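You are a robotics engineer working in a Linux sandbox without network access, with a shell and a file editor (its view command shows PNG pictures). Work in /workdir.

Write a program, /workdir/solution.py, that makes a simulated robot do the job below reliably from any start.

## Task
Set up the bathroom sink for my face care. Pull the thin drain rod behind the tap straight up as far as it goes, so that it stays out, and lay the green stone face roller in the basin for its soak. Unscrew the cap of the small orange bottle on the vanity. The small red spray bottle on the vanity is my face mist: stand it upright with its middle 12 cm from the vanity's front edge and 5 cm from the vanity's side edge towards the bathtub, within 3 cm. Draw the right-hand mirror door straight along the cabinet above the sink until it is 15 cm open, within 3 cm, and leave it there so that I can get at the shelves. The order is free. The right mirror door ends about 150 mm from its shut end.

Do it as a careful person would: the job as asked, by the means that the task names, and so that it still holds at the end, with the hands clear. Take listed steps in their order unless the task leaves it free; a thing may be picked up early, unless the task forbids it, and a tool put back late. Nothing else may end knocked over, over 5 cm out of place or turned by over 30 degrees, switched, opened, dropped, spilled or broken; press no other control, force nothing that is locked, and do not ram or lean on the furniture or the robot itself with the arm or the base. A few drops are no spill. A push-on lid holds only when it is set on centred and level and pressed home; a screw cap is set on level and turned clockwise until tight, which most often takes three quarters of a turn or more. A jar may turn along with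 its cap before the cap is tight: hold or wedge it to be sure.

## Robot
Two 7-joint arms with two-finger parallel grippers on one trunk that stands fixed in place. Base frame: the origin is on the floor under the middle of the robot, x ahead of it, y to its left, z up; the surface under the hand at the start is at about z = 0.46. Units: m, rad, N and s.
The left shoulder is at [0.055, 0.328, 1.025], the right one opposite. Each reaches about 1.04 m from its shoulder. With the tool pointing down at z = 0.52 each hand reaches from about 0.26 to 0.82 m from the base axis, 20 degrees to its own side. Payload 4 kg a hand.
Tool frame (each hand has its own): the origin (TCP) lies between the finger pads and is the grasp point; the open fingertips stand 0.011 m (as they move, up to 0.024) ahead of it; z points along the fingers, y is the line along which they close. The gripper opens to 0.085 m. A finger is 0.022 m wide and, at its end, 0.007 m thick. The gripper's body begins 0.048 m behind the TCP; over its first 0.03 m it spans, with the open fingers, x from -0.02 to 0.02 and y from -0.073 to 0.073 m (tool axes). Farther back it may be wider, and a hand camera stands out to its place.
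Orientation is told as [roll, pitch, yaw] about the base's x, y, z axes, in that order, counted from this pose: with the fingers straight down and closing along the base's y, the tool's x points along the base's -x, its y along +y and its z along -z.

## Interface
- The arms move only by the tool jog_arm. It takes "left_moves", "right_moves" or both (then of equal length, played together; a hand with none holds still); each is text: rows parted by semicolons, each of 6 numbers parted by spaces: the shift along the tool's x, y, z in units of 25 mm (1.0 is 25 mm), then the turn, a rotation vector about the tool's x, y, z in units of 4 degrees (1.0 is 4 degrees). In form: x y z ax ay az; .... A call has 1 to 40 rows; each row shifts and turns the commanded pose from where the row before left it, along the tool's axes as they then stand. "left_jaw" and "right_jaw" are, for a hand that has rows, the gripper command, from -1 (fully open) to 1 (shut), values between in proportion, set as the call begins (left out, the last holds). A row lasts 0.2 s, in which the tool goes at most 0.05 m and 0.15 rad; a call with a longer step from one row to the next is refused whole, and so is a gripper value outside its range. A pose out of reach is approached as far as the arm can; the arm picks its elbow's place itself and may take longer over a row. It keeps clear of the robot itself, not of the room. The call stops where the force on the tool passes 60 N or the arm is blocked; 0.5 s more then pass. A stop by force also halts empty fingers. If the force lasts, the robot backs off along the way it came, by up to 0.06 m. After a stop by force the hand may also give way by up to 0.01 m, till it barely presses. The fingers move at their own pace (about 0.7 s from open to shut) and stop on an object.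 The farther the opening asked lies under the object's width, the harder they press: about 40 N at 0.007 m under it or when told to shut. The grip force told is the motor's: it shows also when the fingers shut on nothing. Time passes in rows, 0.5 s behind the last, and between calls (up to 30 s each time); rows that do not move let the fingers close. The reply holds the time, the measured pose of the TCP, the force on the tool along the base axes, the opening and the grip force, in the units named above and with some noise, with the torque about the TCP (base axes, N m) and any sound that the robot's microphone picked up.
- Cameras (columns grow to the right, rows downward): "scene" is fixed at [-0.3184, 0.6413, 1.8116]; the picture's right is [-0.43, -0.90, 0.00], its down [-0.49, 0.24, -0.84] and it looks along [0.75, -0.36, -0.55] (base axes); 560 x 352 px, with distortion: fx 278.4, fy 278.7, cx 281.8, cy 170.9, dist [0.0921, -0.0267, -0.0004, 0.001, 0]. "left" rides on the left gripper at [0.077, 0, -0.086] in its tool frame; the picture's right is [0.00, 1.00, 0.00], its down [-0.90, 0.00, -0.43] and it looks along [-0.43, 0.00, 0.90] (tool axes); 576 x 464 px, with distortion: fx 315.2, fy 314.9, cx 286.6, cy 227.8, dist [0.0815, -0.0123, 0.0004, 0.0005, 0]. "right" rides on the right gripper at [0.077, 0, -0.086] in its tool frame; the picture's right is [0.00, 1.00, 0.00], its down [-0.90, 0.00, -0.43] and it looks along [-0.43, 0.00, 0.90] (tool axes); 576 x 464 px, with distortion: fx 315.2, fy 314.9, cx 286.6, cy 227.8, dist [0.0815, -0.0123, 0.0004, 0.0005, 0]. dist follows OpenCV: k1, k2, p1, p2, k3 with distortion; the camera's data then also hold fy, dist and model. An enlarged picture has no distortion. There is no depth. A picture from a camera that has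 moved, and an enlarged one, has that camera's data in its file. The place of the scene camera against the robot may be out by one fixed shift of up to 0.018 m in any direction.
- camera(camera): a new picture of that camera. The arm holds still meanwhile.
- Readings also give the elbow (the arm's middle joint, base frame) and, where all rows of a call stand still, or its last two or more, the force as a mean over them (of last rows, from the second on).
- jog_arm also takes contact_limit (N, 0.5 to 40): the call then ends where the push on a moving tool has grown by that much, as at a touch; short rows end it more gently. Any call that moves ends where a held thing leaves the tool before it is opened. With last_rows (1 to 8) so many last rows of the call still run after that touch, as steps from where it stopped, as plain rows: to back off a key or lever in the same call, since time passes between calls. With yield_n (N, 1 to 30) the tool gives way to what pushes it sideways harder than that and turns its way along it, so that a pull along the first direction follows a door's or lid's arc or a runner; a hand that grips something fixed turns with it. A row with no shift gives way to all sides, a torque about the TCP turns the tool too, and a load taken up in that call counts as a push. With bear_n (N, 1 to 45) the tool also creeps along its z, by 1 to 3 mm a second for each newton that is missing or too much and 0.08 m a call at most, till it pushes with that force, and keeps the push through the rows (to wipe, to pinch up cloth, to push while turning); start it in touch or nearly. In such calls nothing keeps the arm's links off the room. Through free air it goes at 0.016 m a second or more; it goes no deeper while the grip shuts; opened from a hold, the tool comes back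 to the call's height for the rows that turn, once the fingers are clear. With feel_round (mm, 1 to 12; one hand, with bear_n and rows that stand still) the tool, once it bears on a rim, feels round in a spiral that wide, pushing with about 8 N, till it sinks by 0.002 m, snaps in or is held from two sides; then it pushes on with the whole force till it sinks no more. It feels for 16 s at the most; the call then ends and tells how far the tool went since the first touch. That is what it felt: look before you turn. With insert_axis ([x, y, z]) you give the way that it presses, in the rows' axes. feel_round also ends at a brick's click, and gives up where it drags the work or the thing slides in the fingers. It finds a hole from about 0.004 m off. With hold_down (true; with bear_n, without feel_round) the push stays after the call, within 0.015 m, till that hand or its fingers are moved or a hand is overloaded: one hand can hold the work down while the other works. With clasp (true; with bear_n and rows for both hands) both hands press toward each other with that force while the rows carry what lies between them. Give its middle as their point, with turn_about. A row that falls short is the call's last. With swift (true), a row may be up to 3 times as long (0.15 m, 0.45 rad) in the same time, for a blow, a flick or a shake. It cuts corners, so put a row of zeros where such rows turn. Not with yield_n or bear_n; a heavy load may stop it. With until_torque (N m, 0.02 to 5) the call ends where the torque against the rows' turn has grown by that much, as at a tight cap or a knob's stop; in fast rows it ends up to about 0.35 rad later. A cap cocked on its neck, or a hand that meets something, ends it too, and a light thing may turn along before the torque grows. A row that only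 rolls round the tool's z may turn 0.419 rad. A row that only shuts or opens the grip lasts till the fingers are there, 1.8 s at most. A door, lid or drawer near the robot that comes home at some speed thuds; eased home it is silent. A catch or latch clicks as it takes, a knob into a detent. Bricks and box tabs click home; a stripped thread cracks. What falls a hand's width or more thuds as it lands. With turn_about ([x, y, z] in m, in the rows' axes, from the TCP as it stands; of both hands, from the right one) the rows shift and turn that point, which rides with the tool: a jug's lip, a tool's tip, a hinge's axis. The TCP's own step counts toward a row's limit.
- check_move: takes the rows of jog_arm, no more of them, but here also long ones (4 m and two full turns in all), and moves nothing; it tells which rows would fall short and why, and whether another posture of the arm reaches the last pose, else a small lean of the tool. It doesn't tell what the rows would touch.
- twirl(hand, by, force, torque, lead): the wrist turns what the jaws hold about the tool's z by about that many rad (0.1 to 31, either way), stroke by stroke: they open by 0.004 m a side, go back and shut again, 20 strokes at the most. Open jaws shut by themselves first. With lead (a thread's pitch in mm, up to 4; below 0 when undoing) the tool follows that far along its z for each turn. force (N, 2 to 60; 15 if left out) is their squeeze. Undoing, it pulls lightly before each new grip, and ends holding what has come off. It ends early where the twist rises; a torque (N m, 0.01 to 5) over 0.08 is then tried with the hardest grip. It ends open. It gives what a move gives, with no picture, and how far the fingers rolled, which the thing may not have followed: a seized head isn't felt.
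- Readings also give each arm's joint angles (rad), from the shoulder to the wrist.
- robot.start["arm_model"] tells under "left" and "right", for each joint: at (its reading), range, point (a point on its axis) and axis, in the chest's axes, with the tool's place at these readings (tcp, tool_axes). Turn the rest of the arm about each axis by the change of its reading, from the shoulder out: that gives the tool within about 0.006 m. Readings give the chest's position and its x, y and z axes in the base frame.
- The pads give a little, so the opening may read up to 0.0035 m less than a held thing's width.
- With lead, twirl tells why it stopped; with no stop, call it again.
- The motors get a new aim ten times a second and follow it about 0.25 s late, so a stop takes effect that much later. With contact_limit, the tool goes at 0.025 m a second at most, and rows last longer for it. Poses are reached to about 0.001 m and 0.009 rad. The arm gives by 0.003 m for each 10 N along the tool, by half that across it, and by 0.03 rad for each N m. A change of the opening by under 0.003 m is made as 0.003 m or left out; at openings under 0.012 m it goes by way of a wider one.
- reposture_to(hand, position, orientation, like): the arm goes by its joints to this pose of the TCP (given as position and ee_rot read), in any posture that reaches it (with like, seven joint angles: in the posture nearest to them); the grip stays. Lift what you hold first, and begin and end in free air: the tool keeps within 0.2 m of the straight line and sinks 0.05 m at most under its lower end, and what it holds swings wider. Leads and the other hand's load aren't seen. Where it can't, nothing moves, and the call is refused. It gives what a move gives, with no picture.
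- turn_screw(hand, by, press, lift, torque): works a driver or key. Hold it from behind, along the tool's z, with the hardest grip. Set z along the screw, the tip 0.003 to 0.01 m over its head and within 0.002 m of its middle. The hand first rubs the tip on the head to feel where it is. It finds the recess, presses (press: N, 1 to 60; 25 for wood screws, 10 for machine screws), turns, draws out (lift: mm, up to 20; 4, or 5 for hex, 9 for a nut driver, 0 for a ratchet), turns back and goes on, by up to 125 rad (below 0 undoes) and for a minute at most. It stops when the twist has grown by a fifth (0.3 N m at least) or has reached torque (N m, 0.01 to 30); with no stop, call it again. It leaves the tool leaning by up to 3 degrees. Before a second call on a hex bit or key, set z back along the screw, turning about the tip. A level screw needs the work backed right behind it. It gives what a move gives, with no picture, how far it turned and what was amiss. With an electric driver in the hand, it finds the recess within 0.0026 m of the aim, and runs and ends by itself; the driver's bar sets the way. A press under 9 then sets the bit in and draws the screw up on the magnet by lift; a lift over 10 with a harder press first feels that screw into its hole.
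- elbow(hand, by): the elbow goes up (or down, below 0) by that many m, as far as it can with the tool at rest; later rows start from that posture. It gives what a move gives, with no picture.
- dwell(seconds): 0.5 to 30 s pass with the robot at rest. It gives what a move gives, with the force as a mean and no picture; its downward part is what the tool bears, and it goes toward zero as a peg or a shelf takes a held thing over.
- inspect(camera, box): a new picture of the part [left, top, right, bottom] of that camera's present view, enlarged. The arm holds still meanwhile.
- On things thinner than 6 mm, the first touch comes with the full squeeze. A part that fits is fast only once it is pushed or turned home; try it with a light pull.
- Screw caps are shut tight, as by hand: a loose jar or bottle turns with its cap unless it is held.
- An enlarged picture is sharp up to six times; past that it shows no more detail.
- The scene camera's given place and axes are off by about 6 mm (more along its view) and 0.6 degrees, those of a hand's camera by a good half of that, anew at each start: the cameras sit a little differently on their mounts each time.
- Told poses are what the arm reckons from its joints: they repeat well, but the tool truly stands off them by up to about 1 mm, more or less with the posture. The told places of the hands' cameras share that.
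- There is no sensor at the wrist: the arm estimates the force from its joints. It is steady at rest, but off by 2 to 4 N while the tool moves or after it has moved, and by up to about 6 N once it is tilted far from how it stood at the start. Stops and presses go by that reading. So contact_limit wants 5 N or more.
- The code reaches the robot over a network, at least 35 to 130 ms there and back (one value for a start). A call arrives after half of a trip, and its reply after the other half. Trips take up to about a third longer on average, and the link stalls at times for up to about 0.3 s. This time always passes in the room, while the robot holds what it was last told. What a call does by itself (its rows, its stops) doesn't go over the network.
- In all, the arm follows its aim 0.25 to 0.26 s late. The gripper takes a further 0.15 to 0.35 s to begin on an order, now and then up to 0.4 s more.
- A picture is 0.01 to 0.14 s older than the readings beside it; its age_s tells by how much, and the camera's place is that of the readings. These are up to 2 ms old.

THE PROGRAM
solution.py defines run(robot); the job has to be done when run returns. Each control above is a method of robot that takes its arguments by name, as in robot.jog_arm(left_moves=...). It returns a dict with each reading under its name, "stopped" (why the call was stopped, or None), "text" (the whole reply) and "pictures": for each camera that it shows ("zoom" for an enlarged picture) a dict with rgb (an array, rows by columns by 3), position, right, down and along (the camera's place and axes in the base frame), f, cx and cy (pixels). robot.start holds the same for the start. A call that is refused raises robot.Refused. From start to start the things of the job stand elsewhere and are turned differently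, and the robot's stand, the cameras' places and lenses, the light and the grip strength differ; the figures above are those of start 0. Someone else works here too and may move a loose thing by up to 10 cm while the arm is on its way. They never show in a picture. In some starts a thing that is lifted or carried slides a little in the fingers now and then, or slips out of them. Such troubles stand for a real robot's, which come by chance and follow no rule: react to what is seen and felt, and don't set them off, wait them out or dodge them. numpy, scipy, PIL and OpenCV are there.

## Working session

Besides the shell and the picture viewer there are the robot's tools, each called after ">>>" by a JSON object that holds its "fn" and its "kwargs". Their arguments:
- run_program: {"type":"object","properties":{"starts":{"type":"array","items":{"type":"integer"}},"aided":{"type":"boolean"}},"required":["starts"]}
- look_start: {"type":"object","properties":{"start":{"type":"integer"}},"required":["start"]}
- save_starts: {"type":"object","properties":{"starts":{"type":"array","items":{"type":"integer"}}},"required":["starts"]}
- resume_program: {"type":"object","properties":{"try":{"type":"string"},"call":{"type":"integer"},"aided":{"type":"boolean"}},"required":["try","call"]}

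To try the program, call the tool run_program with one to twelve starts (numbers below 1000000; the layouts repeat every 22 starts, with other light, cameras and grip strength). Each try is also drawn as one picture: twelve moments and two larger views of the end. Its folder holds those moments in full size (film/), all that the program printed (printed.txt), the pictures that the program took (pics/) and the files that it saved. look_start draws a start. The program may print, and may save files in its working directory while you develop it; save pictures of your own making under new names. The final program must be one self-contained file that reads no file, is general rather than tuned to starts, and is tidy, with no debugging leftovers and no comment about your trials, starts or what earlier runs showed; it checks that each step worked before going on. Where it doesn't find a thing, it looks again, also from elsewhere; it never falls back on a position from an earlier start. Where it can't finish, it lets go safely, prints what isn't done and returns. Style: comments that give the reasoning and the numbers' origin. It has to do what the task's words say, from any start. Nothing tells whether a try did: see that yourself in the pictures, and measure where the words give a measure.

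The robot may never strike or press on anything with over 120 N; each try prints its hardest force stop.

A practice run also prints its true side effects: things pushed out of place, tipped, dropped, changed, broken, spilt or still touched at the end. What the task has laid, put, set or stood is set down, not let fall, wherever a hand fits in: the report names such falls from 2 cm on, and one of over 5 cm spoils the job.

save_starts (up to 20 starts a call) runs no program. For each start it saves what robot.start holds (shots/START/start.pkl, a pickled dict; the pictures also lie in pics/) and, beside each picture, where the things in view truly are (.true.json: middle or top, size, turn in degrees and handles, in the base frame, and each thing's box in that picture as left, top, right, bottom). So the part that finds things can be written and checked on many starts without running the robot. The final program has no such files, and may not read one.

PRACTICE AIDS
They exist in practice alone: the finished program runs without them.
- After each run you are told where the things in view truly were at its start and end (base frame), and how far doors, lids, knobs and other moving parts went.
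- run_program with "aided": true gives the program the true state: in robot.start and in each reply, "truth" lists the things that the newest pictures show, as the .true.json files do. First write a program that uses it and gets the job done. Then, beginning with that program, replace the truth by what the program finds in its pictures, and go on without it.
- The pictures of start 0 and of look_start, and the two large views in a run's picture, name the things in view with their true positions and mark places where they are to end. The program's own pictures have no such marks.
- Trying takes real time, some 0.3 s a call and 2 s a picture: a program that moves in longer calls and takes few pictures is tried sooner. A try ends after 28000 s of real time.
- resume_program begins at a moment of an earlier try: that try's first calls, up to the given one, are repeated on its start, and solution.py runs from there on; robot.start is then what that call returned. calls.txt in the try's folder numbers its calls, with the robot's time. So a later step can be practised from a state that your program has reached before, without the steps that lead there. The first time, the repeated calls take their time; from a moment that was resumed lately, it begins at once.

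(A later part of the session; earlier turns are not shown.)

```bash
cd /workdir && cat src/a_head.py src/b_geo.py src/c_see.py
```

```text
"""Set up a bathroom sink for face care with a two-armed robot.

The program finds the vanity in the pictures and then works in its frame: the
origin is on the floor under the drain, x points at the wall, y at the bathtub,
z up.  Sizes and places of the fixtures in that frame were measured from
pictures; the loose things are looked for anew before each grasp.  Each step is
planned on a sphere model of the arms against a box-and-cylinder model of the
room, and is checked by grip width, force or a picture before the next begins.
Units are m, rad and N unless a name or comment says degrees.
"""
from collections import namedtuple
from itertools import cycle, islice, product

import cv2
import numpy as np
from scipy.ndimage import map_coordinates
from scipy.optimize import least_squares
from scipy.spatial.transform import Rotation

HANDS = ("left", "right")
UP = np.array([0.0, 0.0, 1.0])

# --- The fixtures, in the vanity's frame ---
TOP = 0.829                                     # height of the vanity's top
FRONT, BACK, RACK_SIDE, TUB_SIDE = -0.24, 0.248, -0.315, 0.323      # its edges
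BASIN_MIDDLE, BASIN_HALF = np.array([-0.033, 0.0]), np.array([0.133, 0.2])
BASIN_FLOOR = 0.706
KNOB = np.array([0.201, 0.013, 0.885])          # the drain rod's knob, pushed in
KNOB_SIZE, ROD_TRAVEL = np.array([0.011, 0.011, 0.01]), 0.02
HANDLE = np.array([0.155, 0.063, 1.447])        # the right door's handle, door shut
HANDLE_SIZE = np.array([0.014, 0.012, 0.056])
MIRROR = HANDLE[0] + HANDLE_SIZE[0] / 2

# --- The loose things ---
# Outlines of round things: (radius, height over the foot).  The two small
# bottles have the same body.
BOTTLE_RADIUS = 0.017
BOTTLE_BODY = [(0.015, 0.0), (BOTTLE_RADIUS, 0.003), (BOTTLE_RADIUS, 0.057), (0.0145, 0.065)]
CAP_RADIUS, CAP_FOOT, CAP_HEIGHT = 0.0115, 0.071, 0.015
SPRAY_HEAD_RADIUS, MIST_HEIGHT = 0.009, 0.098
ROLLER_LENGTH, ROLLER_THICKNESS = 0.134, 0.012      # the thickness is its handle's

# What the arms keep clear of.  Boxes: x from, to, y from, to, z from, to.
ROOM_BOXES = {
    "vanity doors": (-0.28, 0.3, -0.3, 0.3, 0.0, 0.69),
    "splash back": (BACK, 0.4, RACK_SIDE, TUB_SIDE, 0.0, 0.925),
    "wall": (0.268, 1.0, -2.0, 2.0, 0.0, 3.0),
    "cabinet": (MIRROR, 0.4, -0.215, 0.425, 1.305, 3.0),
    "cabinet sill": (0.14, 0.4, -0.215, 0.425, 1.305, 1.34),
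    "handle": (0.148, 0.17, 0.055, 0.35, 1.415, 1.48),      # all along its way
    "tap plate": (0.14, 0.195, -0.07, 0.095, 0.8, 0.85),
    "spout": (0.033, 0.145, -0.001, 0.027, 0.86, 0.905),
    "spout foot": (0.14, 0.18, -0.003, 0.029, 0.8, 0.88),
    "cold lever": (0.16, 0.18, -0.112, -0.04, 0.88, 0.922),
    "hot lever": (0.16, 0.18, 0.066, 0.142, 0.88, 0.922),
    "tubes": (0.17, 0.25, 0.15, 0.27, 0.8, 1.01),
    "sprayer head": (0.1, 0.2, -0.27, -0.205, 0.93, 1.03),
    "plugs and leads": (0.2, 0.3, -0.4, -0.13, 0.85, 1.2),
    "rack": (0.01, 0.4, -1.2, -0.39, 0.0, 1.7),
    "curling iron": (-0.06, 0.3, -0.41, -0.325, 0.0, 0.872),
    "curtain, low": (-0.17, 0.4, 0.365, 0.75, 0.0, 1.0),
    "curtain, middle": (-0.13, 0.4, 0.39, 0.75, 1.0, 1.4),
    "curtain, high": (-0.1, 0.4, 0.42, 0.75, 1.4, 3.0),
    "tub and toilet": (-2.0, 1.0, -2.0, 2.0, 0.0, 0.6),
    "curtain rail": (-2.0, 1.0, -2.0, 2.0, 1.85, 3.0),
    "towels": (-2.0, -1.07, -2.0, 2.0, 0.0, 3.0),
    "wall shelf": (-2.0, -0.99, -2.0, 0.75, 1.48, 3.0),
    "far wall": (-2.0, 1.0, -2.0, -1.25, 0.0, 3.0),
}
# Upright cylinders: x, y, radius, z from, to.
ROOM_CYLINDERS = {
    "cold valve": (0.168, -0.04, 0.023, 0.8, 0.897),
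    "hot valve": (0.168, 0.066, 0.023, 0.8, 0.897),
    "soap": (0.1, 0.228, 0.039, 0.8, 0.955),
    "soap neck": (0.1, 0.228, 0.016, 0.8, 1.01),
    "soap nozzle": (0.088, 0.214, 0.028, 0.98, 1.01),
    "lotion": (0.159, 0.285, 0.035, 0.8, 1.062),
    "beard wash": (0.192, -0.158, 0.03, 0.8, 1.01),
    "sprayer": (0.155, -0.238, 0.042, 0.8, 0.95),
}
# The robot's own beam, mast and head, in the base frame.
BODY_BOXES = np.array([(-0.09, 0.19, -0.46, 0.46, 0.0, 0.745),
                       (-0.075, -0.005, -0.035, 0.035, 0.0, 1.55),
                       (-0.11, 0.11, -0.1, 0.1, 1.48, 1.64)])


# -------------------------------------------------------------- geometry ----

def about_z(angle):
    return Rotation.from_rotvec(angle * UP).as_matrix()


def pose(place, axes):
    """A 4 x 4 pose from a place and the axes as columns."""
    matrix = np.eye(4)
    matrix[:3, :3], matrix[:3, 3] = axes, place
    return matrix


def level_pose(x, y, turn):
    return pose([x, y, 0.0], about_z(turn))


def moved(frame, points):
    return np.asarray(points, float) @ frame[:3, :3].T + frame[:3, 3]


def shifted(tool, shift):
    result = np.array(tool)
    result[..., :3, 3] += shift
    return result


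def backed(tool, distance):
    """The pose drawn back along the fingers."""
    return shifted(tool, -distance * tool[:3, 2])


def swung(tool, point, angle):
    """The pose turned about the vertical through a point."""
    turn = about_z(angle)
    return pose(point + turn @ (tool[:3, 3] - point), turn @ tool[:3, :3])


def aimed(heading, dip, camera_up=True):
    """Tool axes with the fingers pointing along a heading and dip degrees down.

    The fingers close level; the camera (tool x) lies above or below them.
    """
    heading, dip = np.radians([heading, dip])
    ahead = np.array([np.cos(heading), np.sin(heading), 0.0])
    z = ahead * np.cos(dip) - UP * np.sin(dip)
    x = (ahead * np.sin(dip) + UP * np.cos(dip)) * (1 if camera_up else -1)
    return np.column_stack([x, np.cross(z, x), z])


def gap_between(start, end):
    """The shift and the rotation vector, in the outer frame, from poses to poses."""
    turn = Rotation.from_matrix(end[..., :3, :3] @ np.swapaxes(start[..., :3, :3], -1, -2))
    return end[..., :3, 3] - start[..., :3, 3], turn.as_rotvec()


def straight_way(start, end, step, turn_step):
    """Evenly spaced poses from just after start to end."""
    shift, turn = gap_between(start, end)
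    count = max(1, int(np.ceil(max(np.linalg.norm(shift, axis=-1).max() / step,
                                   np.linalg.norm(turn, axis=-1).max() / turn_step) - 1e-6)))
    way = []
    for share in np.arange(1, count + 1) / count:
        between = shifted(start, share * shift)
        between[..., :3, :3] = Rotation.from_rotvec(share * turn).as_matrix() @ start[..., :3, :3]
        way.append(between)
    return way


def box_distances(points, boxes):
    """Signed distances (..., boxes) of points from boxes."""
    return _solid_distance([np.maximum(boxes[:, 2 * k] - points[..., k, None],
                                       points[..., k, None] - boxes[:, 2 * k + 1])
                            for k in range(3)])


def cylinder_distances(points, cylinders):
    x, y, radius, foot, top = cylinders.T
    return _solid_distance([np.hypot(points[..., 0, None] - x, points[..., 1, None] - y) - radius,
                            np.maximum(foot - points[..., 2, None], points[..., 2, None] - top)])


def _solid_distance(beyond):
    outside = np.sqrt(sum(np.maximum(part, 0) ** 2 for part in beyond))
    return outside + np.minimum(np.maximum.reduce(beyond), 0)


def basin_radius(points):
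    """0 at the basin's middle, 1 on its rim."""
    return np.linalg.norm((np.asarray(points)[..., :2] - BASIN_MIDDLE) / BASIN_HALF, axis=-1)


def vanity_distance(points):
    """Distance from the vanity: a block with half an ellipsoid taken out of it."""
    block = box_distances(points, np.array([(FRONT, 0.4, RACK_SIDE, TUB_SIDE, 0.0, TOP)]))[..., 0]
    depth = TOP - BASIN_FLOOR
    below = np.maximum(TOP - points[..., 2], 0) / depth
    hollow = (1 - np.hypot(basin_radius(points), below)) * depth
    return np.where(hollow > 0, np.hypot(hollow, np.maximum(block, 0)), np.maximum(block, hollow))


# ---------------------------------------------------------------- seeing ----

class View:
    """A picture with its lens and the camera's place in the base frame."""

    def __init__(self, picture):
        self.focal = np.array([picture["f"], picture.get("fy", picture["f"])])
        self.centre = np.array([picture["cx"], picture["cy"]])
        self.dist = np.zeros(5) if picture.get("dist") is None else np.array(picture["dist"])
        rgb = np.asarray(picture["rgb"], np.float32) / 255
        self.rgb = cv2.GaussianBlur(rgb, (0, 0), 0.7)       # against the grain
        self.grey = self.rgb.mean(axis=2)
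        self.place = np.asarray(picture["position"], float)
        self.axes = np.column_stack([picture[k] for k in ("right", "down", "along")])
        self.mount = np.zeros(6)    # the camera's shift and turn on its mount
        self.frame = np.eye(4)      # the frame in which points are given

    def pixels(self, points, frame=None, mount=None):
        """Where points show; those behind the camera go far outside the picture."""
        frame = self.frame if frame is None else frame
        mount = self.mount if mount is None else mount
        seen = (moved(frame, points) - self.place) @ self.axes - mount[:3]
        seen = seen @ Rotation.from_rotvec(mount[3:]).as_matrix()
        flat = np.clip(seen[..., :2] / np.maximum(seen[..., 2:], 1e-6), -30, 30)
        k1, k2, p1, p2, k3 = self.dist
        # The lens's polynomial holds only as far as the picture's corners.
        square = np.minimum((flat ** 2).sum(axis=-1, keepdims=True), 1.5)
        scale = 1 + square * (k1 + square * (k2 + square * k3)) + 2 * flat @ [[p2], [p1]]
        return (flat * scale + square * [p2, p1]) * self.focal + self.centre

    def from_above(self, field, xs, ys, height):
        """A field of the picture laid out on a level grid; NaN where not in view."""
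        grid = np.stack(np.meshgrid(xs, ys, [height], indexing="ij"), axis=-1)[:, :, 0]
        spots = self.pixels(grid).astype(np.float32)
        return cv2.remap(field.astype(np.float32), spots, None, cv2.INTER_LINEAR,
                         borderValue=np.nan)


def ramp(value, low, high):
    """0 at low, 1 at high, straight between them."""
    return np.clip((value - low) / (high - low), 0, 1)


def sample(field, spots):
    return map_coordinates(field, [spots[..., 1], spots[..., 0]], order=1, cval=np.nan)


def trace_edges(field, corners, sides, reach):
    """Find the field's steepest fall within reach pixels of an outline.

    sides lists pairs of corners, with the inside on the right of each as the
    picture shows it; None takes the corners' convex hull.  Returns for each
    point found its two corners, its share between them, the outward normal
    and the place; and the number of points that were in view.
    """
    if sides is None:
        hull = cv2.convexHull(corners.astype(np.float32), returnPoints=False).ravel()
        sides = np.column_stack([hull, np.roll(hull, -1)])
    first, second = np.asarray(sides).T
    along = corners[second] - corners[first]
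    length = np.maximum(np.linalg.norm(along, axis=1), 1e-6)
    ends = np.cumsum(length)
    marks = np.arange(0.5, ends[-1], max(1.5, ends[-1] / 400))
    k = np.searchsorted(ends, marks)
    share = (1 - (ends[k] - marks) / length[k])[:, None]
    normal = along[k][:, ::-1] * [1, -1] / length[k, None]
    base = corners[first[k]] + share * along[k]
    steps = np.arange(-reach - 1.5, reach + 1.6, 0.5)
    profile = sample(field, base[:, None] + steps[:, None] * normal[:, None])
    in_view = np.isfinite(profile).all(axis=1)
    fall = np.nan_to_num(profile[:, :-4] - profile[:, 4:])      # over two pixels
    peak = fall[:, 1:-1].argmax(axis=1) + 1
    before, at, after = (fall[np.arange(len(k)), peak + d] for d in (-1, 0, 1))
    between = np.clip((after - before) / np.maximum(2 * (2 * at - before - after), 1e-6), -1, 1)
    place = base + (steps[peak + 2] + 0.5 * between)[:, None] * normal
    good = in_view & (at > 0.1)     # the grain's falls stay under 0.05
    return (first[k][good], second[k][good], share[good], normal[good], place[good]), in_view.sum()


def fit_outlines(outlines, guess, spread, reaches=(8, 4, 2.5)):
    """Fit parameters so that a model's outlines lie on the pictures' edges.

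    outlines(parameters) lists (field, corners, sides) as trace_edges takes them;
    spread is how far each parameter may be from the guess.  Returns the
    parameters and the part of the visible outline that lies on an edge.
    """
    guess, spread = np.asarray(guess, float), np.asarray(spread, float)
    change = np.zeros(len(guess))
    for reach in reaches:
        traced = [trace_edges(*outline, reach) for outline in outlines(guess + change * spread)]

        def misses(trial):
            rows = [((place - px[i] * (1 - t) - px[j] * t) * normal).sum(axis=1)
                    for ((i, j, t, normal, place), _), (_, px, _)
                    in zip(traced, outlines(guess + trial * spread))]
            return np.concatenate(rows + [trial])

        change = least_squares(misses, change, loss="cauchy", f_scale=max(1.0, reach / 4)).x
    on_edge = (np.abs(misses(change)[:-len(guess)]) < 1.5).sum()
    return guess + change * spread, on_edge / max(sum(count for _, count in traced), 30)


def find_vanity(views):
    """The vanity's frame to a few cm, and how well it matches (0 to 1).

    Its top is a bright, warm rectangle with darker things beyond its front and
    side edges.  That pattern is tried at every place and turn on a 1 cm grid.
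    """
    cell = 0.01
    xs, ys = np.arange(-0.5, 1.7, cell), np.arange(-1.5, 1.5, cell)
    maps = []
    for view in views:
        red, green, blue = view.rgb.transpose(2, 0, 1)
        warmth = (red - blue) / (red + blue + 0.05)
        bright = view.grey / max(np.percentile(view.grey, 97), 0.3)
        cream = ramp(bright, 0.5, 0.8) * ramp(warmth, 0.0, 0.04) * ramp(warmth, 0.45, 0.3)
        maps.append(np.nan_to_num(view.from_above(cream, xs, ys, TOP)))
    cream = np.max(maps, axis=0)    # what one camera has hidden, another may see
    near = np.stack(np.meshgrid(*2 * [np.arange(-50, 51) * cell], indexing="ij"), axis=-1)
    best = (-1.0, None)
    for turn in np.radians(np.arange(-180, 180, 3)):
        axes = about_z(turn)[:2, :2]
        x, y = np.moveaxis(near @ axes, -1, 0)
        beyond = np.maximum.reduce([FRONT - x, RACK_SIDE - y, y - TUB_SIDE])
        free = x < 0.08     # bottles and the tap stand farther back
        inside = (free & (beyond < 0)) * (1.0 + 2.0 * (beyond > -0.06))
        outside = free & (beyond > 0) & (beyond < 0.07)
        score = cv2.filter2D(cream, -1, inside / inside.sum() - outside / outside.sum(),
                             borderType=cv2.BORDER_CONSTANT)
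        robot_x = -(xs[:, None] * axes[0, 0] + ys[None, :] * axes[1, 0])
        score[robot_x > FRONT - 0.1] = -1       # the robot stands before the front edge
        i, j = np.unravel_index(score.argmax(), score.shape)
        if score[i, j] > best[0]:
            best = (score[i, j], np.array([xs[i], ys[j], turn]))
    return best[1], best[0]


def finger_outlines(view, tool, width, mount):
    """The outlines of the two finger pads, which are dark before a bright ground.

    tool is the hand's pose in the base frame.  A pad is 0.022 wide and 0.007
    thick; the sides stop 0.002 short of its rounded corners.
    """
    tip, face = tip_lead(width), width / 2
    corners = np.array([(0.0107, face + 0.006, tip - 0.0003), (0.0107, face + 0.001, tip - 0.0003),
                        (0.009, face, tip), (-0.009, face, tip),
                        (-0.011, face, tip - 0.003), (-0.011, face, tip - 0.025)])
    sides = np.array([(0, 1), (2, 3), (4, 5)])
    return [(-view.grey, view.pixels(corners * [1, sign, 1], tool, mount), sides[:, ::-sign])
            for sign in (-1, 1)]


def top_outline(view, frame, mount):
    """The side and front edges of the vanity's top, as far as no bottles hide them."""
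    corners = np.array([(0.08, RACK_SIDE, TOP), (FRONT, RACK_SIDE, TOP),
                        (FRONT, TUB_SIDE, TOP), (0.0, TUB_SIDE, TOP)])
    # In short pieces, since the lens bends straight edges.
    points = np.vstack([np.linspace(a, b, 16, endpoint=False) for a, b in zip(corners, corners[1:])])
    return view.grey, view.pixels(points, frame, mount), [(k, k + 1) for k in range(47)]


# A hand camera sits off its told place by some 3 mm and 0.35 degrees in all.
MOUNT_SPREAD = np.array(3 * [0.003] + 3 * [0.004])


def fit_mount(view, tool, width):
    """A hand camera's shift on its mount, from where the fingers show."""
    return fit_outlines(lambda mount: finger_outlines(view, tool, width, mount),
                        np.zeros(6), MOUNT_SPREAD, reaches=(20, 8, 3))


def fit_vanity(shots, place, mount):
    """The vanity's place and the camera's mount together, from views of one hand.

    shots lists (view, tool, width).  Views from two sides tell the camera's turn
    on its mount from the vanity's place; the fingers tell its shift.
    """
    place, _ = fit_outlines(
        lambda p: [top_outline(view, level_pose(*p), mount) for view, _, _ in shots],
        place, (0.03, 0.03, 0.1), reaches=(35, 15, 6))

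    def outlines(p):
        return [outline for view, tool, width in shots for outline in
                [top_outline(view, level_pose(*p[:3]), p[3:])]
                + finger_outlines(view, tool, width, p[3:])]

    both, share = fit_outlines(outlines, np.r_[place, mount], np.r_[0.01, 0.01, 0.02, MOUNT_SPREAD],
                               reaches=(5, 3))
    return both[:3], both[3:], share


def colour_field(view, colour):
    """How much each pixel has a thing's colour (0 to 1), whatever the light."""
    hue, saturation, value = cv2.cvtColor(view.rgb, cv2.COLOR_RGB2HSV).transpose(2, 0, 1)
    middle, half, pale, full = COLOURS[colour]
    off = np.abs((hue - middle + 180) % 360 - 180)
    return ramp(off, 1.5 * half, half) * ramp(saturation, pale, full) * ramp(value, 0.06, 0.14)


# Hue and its half width in degrees; the saturation from which it counts, and fully.
COLOURS = {"orange": (24, 9, 0.4, 0.65), "red": (357, 12, 0.3, 0.55), "green": (135, 40, 0.06, 0.18)}


def round_points(foot, outline):
    """Points on the rings of an upright round thing."""
    angles = np.linspace(0, 2 * np.pi, 24, endpoint=False)
    ring = np.column_stack([np.cos(angles), np.sin(angles), 0 * angles])
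    return np.concatenate([foot + radius * ring + height * UP for radius, height in outline])


def top_grid(cell):
    """A grid over the vanity's top: its x values, y values and points."""
    xs = np.arange(FRONT - 0.03, BACK, cell)
    ys = np.arange(RACK_SIDE - 0.03, TUB_SIDE + 0.03, cell)
    return xs, ys, np.stack(np.meshgrid(xs, ys, [TOP], indexing="ij"), axis=-1)[:, :, 0]


def edge_room(points):
    """How far points lie inside the top's front and side edges."""
    x, y = np.asarray(points)[..., 0], np.asarray(points)[..., 1]
    return np.minimum.reduce([x - FRONT, y - RACK_SIDE, TUB_SIDE - y])


def may_lie_at(points, around, size):
    """Which points of the top a loose thing that reaches size from its middle may cover.

    They are free of the fixtures and the standing clutter and, if the thing was last
    seen around a point, not much farther from it than the 0.1 m that someone may move it.
    """
    result = edge_room(points) > -0.005 - size / 3
    if around is not None:
        result &= np.linalg.norm((points - around)[..., :2], axis=-1) < 0.13 + size
    above = points[result] + 0.01 * UP
    result[result] = 0.005 < np.minimum(
        box_distances(above, np.array(list(ROOM_BOXES.values()))).min(axis=-1),
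        cylinder_distances(above, np.array(list(ROOM_CYLINDERS.values()))).min(axis=-1))
    return result


def find_bottle(views, colour, around=None):
    """The pose at the foot of the small upright bottle of that colour, or None.

    Every place on the top, or within a hand's reach around a point, is tried: the
    colour has to show all over the bottle's near side and not just beyond its
    outline, and a white head counts in its favour.
    """
    _, _, grid = top_grid(0.003)
    grid = grid[may_lie_at(grid, around, 0.0) & (basin_radius(grid) > 0.9)]
    fields, scores = [colour_field(view, colour) for view in views], []
    for view, field in zip(views, fields):
        towards = (moved(np.linalg.inv(view.frame), view.place) - grid) * [1, 1, 0]
        towards /= np.maximum(np.linalg.norm(towards, axis=-1, keepdims=True), 1e-6)

        def mean(field, radius, angles, heights):
            """The field's mean on rings round the axis; angle 0 faces the camera."""
            return np.mean([sample(field, view.pixels(
                grid + radius * towards @ about_z(np.radians(angle)) + height * UP))
                for angle in angles for height in heights], axis=0)

        body = mean(field, 0.014, (-80, -30, 30, 80), (0.002, 0.03, 0.057))
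        beyond = (mean(field, 0.025, (-45, 0, 45), (0.0,)) + mean(field, 0.024, (-90, 90), (0.03, 0.057))
                  + mean(field, 0.023, (135, 180, 225), (0.068,))) / 3
        white = ramp(view.rgb.min(axis=2) / (view.rgb.max(axis=2) + 1e-3), 0.6, 0.8)
        head = mean(white * ramp(view.grey, 0.25, 0.4), 0.004, (-90, 90), (0.08, 0.086))
        scores.append(np.nan_to_num((body - beyond) * (0.6 + 0.4 * head)))
    best = (0.7 * np.max(scores, axis=0) + 0.3 * np.mean(scores, axis=0)).argmax()
    fields = [(view, field) for view, field, score in zip(views, fields, scores) if score[best] > 0.35]
    if DEBUG and fields: print('   bottle score', colour, [round(float(score[best]), 2) for score in scores], end='')
    if not fields:
        return None
    if MODE: fields = [(view, view.rgb @ np.float32({"orange": (1, 0, -2), "red": (1, -2, 0)}[colour])) for view, _ in fields]
    place, share = fit_outlines(
        lambda p: [(field, view.pixels(round_points(np.r_[p, TOP], BOTTLE_BODY)), None)
                   for view, field in fields], grid[best, :2], (0.003, 0.003))
    if DEBUG: print(' share', round(share, 2), grid[best, :2] - place)
    return pose(np.r_[place, TOP], np.eye(3)) if share > 0.25 else None
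import os;MODE=int(os.environ.get('MODE',0))


def find_roller(views, height=TOP, around=None):
    """The pose under the roller's middle, with x towards its head, or None.

    It shows as a green bar with a gap, the brass yoke, behind its wider end.
    height is that of the surface on which it is thought to lie.
    """
    cell = 0.0015
    xs, ys, grid = top_grid(cell)
    allowed = may_lie_at(grid, around, ROLLER_LENGTH / 2)
    found = []
    for view in views:
        field = colour_field(view, "green") * ramp(view.rgb[..., 1], 0.2, 0.3)
        green = allowed & (view.from_above(field, xs, ys, height + 0.007) > 0.5)
        green = cv2.morphologyEx(green.astype(np.uint8), cv2.MORPH_OPEN, np.ones((3, 3), np.uint8))
        count, labels = cv2.connectedComponents(cv2.dilate(green, np.ones((21, 21), np.uint8)))
        for label in range(1, count):
            points = grid[(labels == label) & (green > 0)][:, :2]
            if len(points) * cell ** 2 < 0.0006:     # half of what the stone covers
                continue
            middle = points.mean(axis=0)
            axes = np.linalg.svd(points - middle, full_matrices=False)[2]
            along, across = ((points - middle) @ axes.T).T
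            low, high = along.min(), along.max()
            head_ahead = np.ptp(across[along > high - 0.02]) > np.ptp(across[along < low + 0.02])
            misfit = abs(high - low - ROLLER_LENGTH)
            if DEBUG: print('   roller', round(high - low, 3), round(np.ptp(across), 3), round(len(points) * cell ** 2, 5))
            if misfit < 0.02 and np.ptp(across) < 0.045:
                turn = np.arctan2(axes[0, 1], axes[0, 0]) + (0 if head_ahead else np.pi)
                found.append((misfit, pose(np.r_[middle + (low + high) / 2 * axes[0], height],
                                           about_z(turn))))
    return min(found, key=lambda entry: entry[0])[1] if found else None


def find_upright_bar(view, near, size, sign, reach):
    """The middle of an upright bar's front face, or None.

    It is looked for within reach (along y, z) of near, as a strip of that size
    (width, height) that is brighter (sign 1) or darker (-1) than both its sides,
    and no longer so beyond its ends.
    """
    step = 0.0005
    ys, zs = (np.arange(-far - span, far + span, step) for far, span in zip(reach, size))
    grid = near + np.stack(np.meshgrid([0.0], ys, zs, indexing="ij"), axis=-1)[0]
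    light = sign * np.log(sample(view.grey, view.pixels(grid)) + 0.05)
    width, height = (round(span / step) for span in size)

    def mean(field, offsets, axis):
        return np.mean([np.roll(field, -offset, axis) for offset in offsets], axis=0)

    # The strip's two halves are taken apart from its middle, where a thin rod may show.
    inner, outer = np.arange(width // 5, width // 2 - 1), np.arange(width // 2 + 2, width)
    contrast = np.minimum(*(mean(light, side * inner, 0) - mean(light, side * outer, 0)
                            for side in (-1, 1))).clip(-0.4, 0.4)
    ends = np.arange(height // 2 + 2, height // 2 + 12)
    score = (mean(contrast, np.arange(1 - height // 2, height // 2), 1)
             - 0.5 * mean(contrast.clip(0), np.r_[ends, -ends], 1))
    score, grid = (np.nan_to_num(part[width:-width, height:-height]) for part in (score, grid))
    best = np.unravel_index(score.argmax(), score.shape)
    if DEBUG: print('   bar', round(score[best], 3), (grid[best] - near) * 1000)
    return grid[best] if score[best] > 0.08 else None
```

```bash
cd /workdir && cat src/d_plan.py src/e_move.py
```

```text
# -------------------------------------------------------------- planning ----

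FULL_OPENING = 0.085
CAMERA_IN_TOOL = np.array([0.077, 0.0, -0.086])
CAMERA_DIP = 25.5       # degrees by which a hand camera looks towards its fingers
FREE_MARGIN = 0.025     # clearance on the way from one piece of work to the next
JOINT_MARGIN = 0.12     # kept from the joints' ends, where the arm leaves its line
ELBOW_LEAN = 1.0        # reposture_to finds a posture only with the elbow so near its highest
LINK_SLACK = 0.02       # added to the links' radii: the arm picks its elbow's place
# Spheres on the upper arm and on the forearm: share of the link's length, radius.
UPPER_ARM = np.array([(0.0, 0.065), (0.25, 0.055), (0.5, 0.05), (0.75, 0.055), (1.0, 0.07)])
FOREARM = np.array([(0.25, 0.055), (0.5, 0.045), (0.75, 0.045), (1.0, 0.055)])
LINKS = len(UPPER_ARM) + len(FOREARM)
PADS = slice(LINKS, LINKS + 12)     # the hand's first spheres are its finger pads
SAFE_HEIGHT = TOP + 0.13            # above the small things, wherever they stand


def tip_lead(width):
    """How far the fingertips stand ahead of the TCP: they swing on 0.057 m links."""
    return np.sqrt(0.0571 ** 2 - (width / 2 - 0.0049) ** 2) - 0.032


def hand_spheres(width):
    """Spheres (x, y, z, radius; tool frame) that fill out a hand, from its side views."""
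    tip, face = tip_lead(width), width / 2
    knuckle = np.array([0.0, 0.052 + 0.06 * width, -0.068 - 0.15 * width, 0.015])
    heel = np.array([0.0, face + 0.018, tip - 0.049, 0.015])
    finger = [(x, face + 0.0035, tip - 0.004, 0.004) for x in (-0.007, 0.007)]
    finger += [(x, face + 0.007, tip - back, 0.0075) for x in (-0.004, 0.004)
               for back in (0.013, 0.028)]
    finger += [(x, 0.7 * face + 0.011, tip - 0.062, 0.009) for x in (-0.012, 0.012)]
    finger += [heel, (heel + knuckle) / 2, knuckle,
               (0.0, 0.018, -0.071, 0.023),         # palm
               (-0.044, 0.008, -0.095, 0.012),      # connector box
               (0.06, 0.03, -0.153, 0.018)]         # the wrist's sensor bar
    middle = [(0.0, 0.0, -0.069, 0.022), (0.06, 0.0, -0.153, 0.018),
              (0.083, 0.0, -0.1, 0.018), (0.055, 0.0, -0.113, 0.01)]        # camera, its stalk
    middle += [(0.0, 0.0, -back, 0.04) for back in (0.125, 0.155, 0.185, 0.22, 0.255)]
    pairs = np.array(finger)[:, None] * [(1, 1, 1, 1), (1, -1, 1, 1)]
    return np.vstack([pairs.reshape(-1, 4), middle])


class Arm:
    """Kinematics of one arm for many postures at once, in the frame of `root`."""

    def __init__(self, model, root):
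        self.root = root
        self.rest = np.array(model["at"])
        self.low, self.high = np.array(model["range"]).T
        self.points = np.array(model["point"])
        self.axes = np.array(model["axis"])
        self.axes /= np.linalg.norm(self.axes, axis=1, keepdims=True)
        self.crosses = np.cross(np.eye(3), self.axes[:, None])
        tool_axes = Rotation.from_matrix(np.transpose(model["tool_axes"])).as_matrix()
        self.tool = pose(model["tcp"], tool_axes)

    @property
    def shoulder(self):
        return moved(self.root, self.points[1])

    def forward(self, joints):
        """The tool's poses, and a point on each joint's axis with that axis."""
        angles = (np.atleast_2d(joints) - self.rest)[..., None, None]
        turns = (np.eye(3) + np.sin(angles) * self.crosses
                 + (1 - np.cos(angles)) * (self.crosses @ self.crosses))
        turn, shift = self.root[None, :3, :3], self.root[None, :3, 3]
        points, axes = np.empty((2, len(angles), 7, 3))
        for k in range(7):
            points[:, k], axes[:, k] = turn @ self.points[k] + shift, turn @ self.axes[k]
            turn = turn @ turns[:, k]
            shift = points[:, k] - turn @ self.points[k]
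        motion = np.tile(np.eye(4), (len(angles), 1, 1))
        motion[:, :3, :3], motion[:, :3, 3] = turn, shift
        return motion @ self.tool, points, axes

    def follow(self, joints, targets, rounds, damping=1e-4):
        """Go to the targets by least joint motion, which is how the real arm moves.

        Returns the postures and whether each has arrived.
        """
        for remaining in range(rounds, -1, -1):
            tools, points, axes = self.forward(joints)
            shift, turn = gap_between(tools, targets)
            miss = np.concatenate([shift, 0.3 * turn], axis=1)      # 0.3 m: wrist to TCP
            if not remaining:
                return joints, np.linalg.norm(miss, axis=1) < 0.002
            rates = np.concatenate([np.cross(axes, tools[:, None, :3, 3] - points), 0.3 * axes], 2)
            gram = np.swapaxes(rates, 1, 2) @ rates + damping * np.eye(6)
            step = (rates @ np.linalg.solve(gram, miss[..., None]))[..., 0]
            joints = joints + step / np.maximum(1, np.abs(step).max(axis=1, keepdims=True) / 0.6)

    def solve(self, targets, rng, tries):
        """Postures for the targets from random beginnings, and each one's target."""
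        wrists = targets[:, :3, 3] - 0.31 * targets[:, :3, 2]
        span = np.linalg.norm(wrists - self.shoulder, axis=1)
        # The links are 0.42 and 0.314 m long and the elbow bends by 2.53 at most.
        index = np.repeat(np.flatnonzero((span > 0.25) & (span < 0.735)), tries)
        joints = rng.uniform(self.low, self.high, (len(index), 7))
        if not len(index):
            return joints, index
        joints[:, 3] = 1.5
        joints, _ = self.follow(joints, targets[index], 12, damping=3e-3)
        joints, arrived = self.follow(joints, targets[index], 4)
        joints = (joints + np.pi) % (2 * np.pi) - np.pi
        good = (arrived & (self.joint_room(joints) > JOINT_MARGIN)
                & (self.elbow_lean(joints) < ELBOW_LEAN))
        return joints[good], index[good]

    def elbow_lean(self, joints):
        """The elbow's angle from the top of its circle round the line from shoulder to wrist."""
        points = self.forward(joints)[1]
        line = points[:, 5] - points[:, 1]
        actual, highest = np.cross(line, points[:, 3] - points[:, 1]), np.cross(line, UP)
        return np.arctan2(np.linalg.norm(np.cross(actual, highest), axis=1),
                          (actual * highest).sum(axis=1))

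    def joint_room(self, joints):
        """How far the postures are from a joint's end or from the stretched arm."""
        room = np.minimum(joints - self.low, self.high - joints).min(axis=-1)
        return np.minimum(room, joints[..., 3] - 0.3)

    def spheres(self, joints, width):
        """Middles and radii of the spheres that fill out arm and hand."""
        tools, points, _ = self.forward(joints)
        shoulder, elbow, wrist = (points[:, k, None] for k in (1, 3, 5))
        hand = hand_spheres(width)
        middles = np.concatenate([
            shoulder + UPPER_ARM[:, :1] * (elbow - shoulder),
            elbow + FOREARM[:, :1] * (wrist - elbow),
            hand[:, :3] @ np.swapaxes(tools[:, :3, :3], 1, 2) + tools[:, None, :3, 3]], axis=1)
        return middles, np.concatenate([UPPER_ARM[:, 1], FOREARM[:, 1], hand[:, 3]])


def sphere_gaps(middles, others, other_radii):
    """Each middle's distance from the nearest of the other spheres."""
    squares = ((middles ** 2).sum(-1)[..., None] + (others ** 2).sum(-1)[..., None, :]
               - 2 * middles @ np.swapaxes(others, -1, -2))
    return (np.sqrt(np.maximum(squares, 0)) - other_radii).min(axis=-1)


# A way to do a piece of work: the postures at the script's first and last pose.
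Choice = namedtuple("Choice", "cost hand first last script legs")


def cheapest_first(choices):
    return sorted(choices, key=lambda choice: choice.cost)


class Planner:
    """Picks postures and ways that keep an arm clear of the room and of the robot."""

    def __init__(self, start):
        self.chest = pose(start["chest position"], np.transpose(start["chest axes"]))
        self.arms = {hand: Arm(start["arm_model"][hand], self.chest) for hand in HANDS}
        self.frame = np.eye(4)
        self.things = {}        # name of a loose thing -> its cylinders
        self.stands = {}        # hand -> its arm's joints and its opening
        self.rng = np.random.default_rng(0)

    def set_frame(self, frame):
        self.frame = frame
        for arm in self.arms.values():
            arm.root = np.linalg.inv(frame) @ self.chest

    def room_distance(self, points, ignore=()):
        """Distance of points from all in the room but the names in ignore."""
        boxes = [box for name, box in ROOM_BOXES.items() if name not in ignore]
        cylinders = list(ROOM_CYLINDERS.values())
        cylinders += [part for name, parts in self.things.items() if name not in ignore
                      for part in parts]
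        points = np.asarray(points, np.float32)
        distance = np.minimum(box_distances(points, np.float32(boxes)).min(axis=-1),
                              cylinder_distances(points, np.float32(cylinders)).min(axis=-1))
        return distance if "vanity" in ignore else np.minimum(distance, vanity_distance(points))

    def clearance(self, hand, joints, width, touch=(), ignore=()):
        """The least gap between the arm and anything else, for each posture.

        The finger pads may come near what touch names; what ignore names is left out.
        """
        arm, upper, wrist = self.arms[hand], slice(len(UPPER_ARM)), slice(LINKS - 1, None)
        middles, radii = arm.spheres(joints, width)
        gaps = self.room_distance(middles, ignore)
        if touch:
            gaps[:, PADS] = self.room_distance(middles[:, PADS], ignore + touch)
        other = other_hand(hand)
        gaps = np.minimum.reduce([
            gaps, box_distances(moved(self.frame, middles), BODY_BOXES).min(axis=-1),
            sphere_gaps(middles, *self.arms[other].spheres(*self.stands[other]))])
        # The hand can fold back on its own upper arm and on the post under the shoulder.
        post = np.array([(*arm.shoulder[:2], 0.06, 0.0, arm.shoulder[2])])
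        gaps[:, wrist] = np.minimum.reduce([
            gaps[:, wrist], cylinder_distances(middles[:, wrist], post)[..., 0],
            sphere_gaps(middles[:, wrist], middles[:, upper], radii[upper])])
        gaps[:, :LINKS] -= LINK_SLACK
        return (gaps - radii)[:, 1:].min(axis=1)        # the shoulder can't move

    def play(self, hand, firsts, scripts, costs, legs, least):
        """Play scripts (rows of poses) from postures; returns those that stay clear as choices.

        legs gives clearance()'s opening, touch and ignore from each pose to the next.
        Tight gaps and joints near their ends add to the costs.
        """
        arm, joints, kept = self.arms[hand], firsts, np.arange(len(firsts))
        clear, room = np.full((2, len(firsts)), np.inf)
        for k, leg in enumerate(legs):
            if not len(kept):
                break
            for between in straight_way(scripts[:, k], scripts[:, k + 1], 0.015, 0.15):
                after, arrived = arm.follow(joints, between[kept], 2)
                clear = np.minimum(clear, self.clearance(hand, after, *leg))
                room = np.minimum(room, arm.joint_room(after))
                # A leap of a joint in one step means that the way passes a singularity.
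                good = (arrived & (clear > least) & (room > JOINT_MARGIN)
                        & (np.abs(after - joints).max(axis=1) < 0.3))
                joints, kept, clear, room = after[good], kept[good], clear[good], room[good]
                if not len(kept):
                    break
        tight = 2 * ramp(clear, least + 0.012, least) + 2 * ramp(room, 0.4, JOINT_MARGIN)
        return [Choice(costs[k] + extra, hand, firsts[k], last, scripts[k], legs)
                for k, extra, last in zip(kept, tight, joints)]

    def rank(self, hand, options, legs, least=0.002):
        """Rank options, each a script of poses and a cost, for one hand.

        Returns the choices that stay clear, the cheapest first.  Joint travel adds
        to the cost.
        """
        if not options:
            return []
        arm, (now, _) = self.arms[hand], self.stands[hand]
        scripts = np.array([script for script, _ in options])
        joints, index = arm.solve(scripts[:, 0], self.rng,
                                  int(np.clip(6000 // len(options), 24, 200)))
        # Of postures that are nearly alike, one is enough.
        _, unique = np.unique(np.column_stack([index, np.round(joints / 0.7)]), axis=0,
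                              return_index=True)
        joints, index = joints[unique], index[unique]
        travel = np.abs(joints - now)
        costs = (np.array([cost for _, cost in options])[index]
                 + 0.1 * travel.max(axis=1, initial=0) + 0.03 * travel.sum(axis=1))
        order, ranked = np.argsort(costs), []
        for batch in (order[k:k + 400] for k in range(0, len(order), 400)):
            # The costs only rise from batch to batch, so a cheap choice can't be beaten.
            if ranked and ranked[0].cost < costs[batch[0]]:
                break
            batch = batch[self.clearance(hand, joints[batch], legs[0][0]) > 0.01]
            ranked = cheapest_first(ranked + self.play(
                hand, joints[batch], scripts[index[batch]], costs[batch], legs, least))
        return ranked

    def rank_from_here(self, hand, options, legs, least=0.002):
        """Like rank, for scripts that go on from the arm's present posture."""
        if not options:
            return []
        now, _ = self.stands[hand]
        here = self.arms[hand].forward(now)[0][0]
        return cheapest_first(self.play(
            hand, np.tile(now, (len(options), 1)), np.array([[here, *script] for script, _ in options]),
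            np.array([cost for _, cost in options]), legs, least))

    def find_way(self, hand, goal, width):
        """Postures that lead clear of everything to the goal (RRT-connect), or None."""
        arm, (start, _) = self.arms[hand], self.stands[hand]
        ends = np.array([start, goal])

        def margins(joints):
            """The clearance, the TCP's distance from the loose things' layer, the elbow's room."""
            layer = np.array([(FRONT, BACK, RACK_SIDE, TUB_SIDE, 0.0, SAFE_HEIGHT)])
            return np.column_stack([self.clearance(hand, joints, width),
                                    box_distances(arm.forward(joints)[0][:, :3, 3], layer),
                                    ELBOW_LEAN + 0.1 - arm.elbow_lean(joints)])

        at_ends = margins(ends) - [0.003, 0.01, 0.1]

        def clear_part(a, b):
            """The last posture that can be reached going straight from a to b."""
            way = np.linspace(a, b, 2 + int(np.abs(b - a).sum() / 0.06))
            # Near its ends the way may be as tight as they are.
            away = np.linalg.norm(way[:, None] - ends, axis=2)[..., None]
            needed = at_ends + away * [0.04, 0.08, 0.2]
            blocked = (margins(way) < np.minimum(needed.min(axis=1), FREE_MARGIN)).any(axis=1)
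            return way[max(blocked.argmax() - 2, 0)] if blocked.any() else b

        def grow(tree, target):
            """Add the way from the tree's nearest posture towards the target."""
            near = min(tree, key=lambda way: np.abs(way[-1] - target).sum())
            tree.append(near + [clear_part(near[-1], target)])
            return tree[-1]

        trees, way = ([[start]], [[goal]]), None
        if clear_part(start, goal) is goal:
            return [goal]
        for attempt in range(1200):
            side = attempt % 2
            target = start + self.rng.random() * (goal - start)
            target = target + self.rng.normal(0, 0.4 + attempt / 400, 7)
            here = grow(trees[side], np.clip(target, arm.low + 0.2, arm.high - 0.2))
            there = grow(trees[1 - side], here[-1])
            if there[-1] is here[-1]:
                way = (here + there[-2::-1])[::-1 if side else 1]
                break
        if way is None:
            return None
        for _ in range(40):     # cut corners between points picked along the way
            i, j = sorted(self.rng.choice(len(way) - 1, 2, replace=len(way) < 3))
            a, b = (way[k] + self.rng.random() * (way[k + 1] - way[k]) for k in (i, j))
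            if i < j and clear_part(a, b) is b:
                way = way[:i + 1] + [a, b] + way[j + 1:]
        short = [0]
        while short[-1] < len(way) - 1:
            i = short[-1]
            short.append(next(j for j in range(len(way) - 1, i, -1)
                              if j == i + 1 or clear_part(way[i], way[j]) is way[j]))
        return [way[k] for k in short[1:]]


def other_hand(hand):
    return HANDS[1 - HANDS.index(hand)]


# ---------------------------------------------------------------- moving ----

ZERO_TURN = np.diag([-1.0, 1.0, -1.0])      # the tool's axes where ee_rot reads zero
ROW_SHIFT, ROW_TURN = 0.025, np.radians(4)  # the units of jog_arm's rows


class Trouble(Exception):
    """A step didn't work out; the message tells what was seen or felt."""


class Hands:
    """Moves the arms to poses in the vanity's frame and keeps the last readings."""

    def __init__(self, robot):
        self.robot = robot
        self.planner = Planner(robot.start)
        self.mounts = {hand: np.zeros(6) for hand in HANDS}
        self.aims = {}      # commanded poses, base frame: the rows count from these
        self.note(robot.start)
        for hand in HANDS:
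            self.resync(hand)

    def note(self, reply):
        self.reading = reply
        for hand in HANDS:
            self.planner.stands[hand] = (np.array(reply[f"{hand}_joint angles"]), self.width(hand))
        return reply["stopped"]

    def width(self, hand):
        return self.reading[f"{hand}_grip_width"]

    def force(self, hand):
        return np.array(self.reading[f"{hand}_force"]) @ self.planner.frame[:3, :3]

    def in_base(self, hand):
        turn = Rotation.from_euler("xyz", self.reading[f"{hand}_ee_rot"]).as_matrix()
        return pose(self.reading[f"{hand}_position"], turn @ ZERO_TURN)

    def tool(self, hand):
        """The tool's measured pose."""
        return np.linalg.inv(self.planner.frame) @ self.in_base(hand)

    def aim(self, hand):
        """The tool's commanded pose."""
        return np.linalg.inv(self.planner.frame) @ self.aims[hand]

    def resync(self, hand):
        self.aims[hand] = self.in_base(hand)

    def look(self, hand):
        """A new picture of a hand's camera."""
        reply = self.robot.camera(camera=hand)
        if DEBUG: self.last_truth = reply.get("truth") or []
        view = View(reply["pictures"][hand])
        view.frame, view.mount = self.planner.frame, self.mounts[hand]
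        return view

    def jog(self, hand, targets, speed=0.1, **options):
        """Go straight from pose to pose; returns why the arm stopped early, or None."""
        rows, last = [], self.aims[hand]
        for target in targets:
            # A row lasts 0.2 s and may turn by 0.15.
            for step in straight_way(last, self.planner.frame @ target, speed * 0.2, 0.12):
                shift, turn = gap_between(last, step)
                row = np.r_[shift @ last[:3, :3] / ROW_SHIFT, turn @ last[:3, :3] / ROW_TURN]
                rows.append(" ".join(f"{value:.4f}" for value in row))
                last = step
        for k in range(0, len(rows), 40):
            stopped = self.note(self.robot.jog_arm(
                **{f"{hand}_moves": "; ".join(rows[k:k + 40])}, **options))
            if stopped:
                self.resync(hand)
                return stopped
        self.aims[hand] = last
        return None

    def line(self, hand, *targets, speed=0.1, **options):
        """Like jog, for ways on which nothing should stop the hand."""
        stopped = self.jog(hand, targets, speed, **options)
        miss = np.linalg.norm(self.tool(hand)[:3, 3] - targets[-1][:3, 3])
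        if stopped or miss > 0.008:
            self.resync(hand)
            raise Trouble(f"the {hand} hand ended {miss * 1000:.0f} mm off its aim ({stopped})")

    def grip(self, hand, width):
        """Ask for an opening, wait for the fingers and return the opening they reach."""
        jaw = float(np.clip(1 - 2 * width / FULL_OPENING, -1, 1))
        for rows in (1, 2):
            self.note(self.robot.jog_arm(**{f"{hand}_moves": "; ".join(rows * ["0 0 0 0 0 0"]),
                                            f"{hand}_jaw": jaw}))
        return self.width(hand)

    def take(self, hand, thickness, what):
        """Shut the fingers on something; the pads give, so the opening may read 0.0035 less."""
        width = self.grip(hand, 0.0)
        if DEBUG: print('take', what, hand, width, self.force(hand), self.tool(hand)[:3, 2], self.tool(hand)[:3, 0])
        if abs(width - thickness) > 0.004:
            raise Trouble(f"the fingers shut to {width * 1000:.0f} mm, which isn't the {what}")

    def ease(self, hand):
        """Take the arm's spring off what the hand presses or pulls on."""
        self.jog(hand, [self.tool(hand)], speed=0.05)

    def reposture(self, hand, goal):
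        """Go straight in joint space; returns whether the arm kept to that way."""
        start = self.planner.stands[hand][0]
        way = np.linspace(start, goal, 61)
        tools = self.planner.frame @ self.planner.arms[hand].forward(way)[0]
        places, done, longest = tools[:, :3, 3], 0, 1.3
        while done < 60:
            # In pieces, since reposture_to keeps the tool near the straight line.
            end = next(end for end in range(60, done, -1)
                       if np.abs(way[end] - way[done]).max() < longest and np.abs(
                           np.linspace(places[done], places[end], end + 1 - done)
                           - places[done:end + 1]).max() < 0.035)
            angles = Rotation.from_matrix(tools[end, :3, :3] @ ZERO_TURN).as_euler("xyz")
            try:
                stopped = self.note(self.robot.reposture_to(
                    hand=hand, position=places[end].tolist(), orientation=angles.tolist(),
                    like=way[end].tolist()))
            except self.robot.Refused:
                if DEBUG: print('   REFUSED', hand, way[done], way[end])
                longest = np.abs(way[end] - way[done]).max() / 2
                if longest < 0.15:
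                    return False
                continue
            if stopped:
                self.resync(hand)
                raise Trouble(f"the {hand} arm was stopped on its way ({stopped})")
            if DEBUG and np.abs(self.planner.stands[hand][0] - way[end]).max() > 0.2: print('   REPOSTURE', hand, 'from', way[done], 'like', way[end], 'got', self.planner.stands[hand][0])
            self.aims[hand], done = tools[end], end
            if np.abs(self.planner.stands[hand][0] - way[end]).max() > 0.3:
                return False
        return True

    def travel(self, choices, width):
        """Go to the first pose of the best choice that can be reached, and return that choice."""
        planner = self.planner
        for choice in islice(cycle(cheapest_first(choices)[:4]), 8):
            hand = choice.hand
            way = planner.find_way(hand, choice.first, max(width, self.width(hand)))
            # The arm ends only near the posture asked for, so the script is tried once more.
            if (way is not None and all(self.reposture(hand, posture) for posture in way)
                    and planner.rank_from_here(hand, [(choice.script[1:], 0.0)], choice.legs, 0.0)):
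                if abs(width - self.width(hand)) > 0.003:
                    self.grip(hand, width)
                return choice
            if DEBUG: print('   TRAVEL again', way is None)
        raise Trouble("no clear way leads there" if choices else "no clear posture reaches it")

    def settle(self, hand, target, speed=0.05):
        """Go to a pose, and once more if the joints' play has left the tool beside it."""
        self.line(hand, target, speed=speed)
        miss = target[:3, 3] - self.tool(hand)[:3, 3]
        if np.linalg.norm(miss) > 0.001:
            self.line(hand, shifted(target, 0.7 * miss))

    def lower(self, hand, target):
        """Go down slowly until something bears the hand; returns whether it did.

        The stop takes effect 0.25 s late, which at 0.01 m/s adds some 8 N.
        """
        return self.jog(hand, [target], speed=0.01, contact_limit=5) is not None
```

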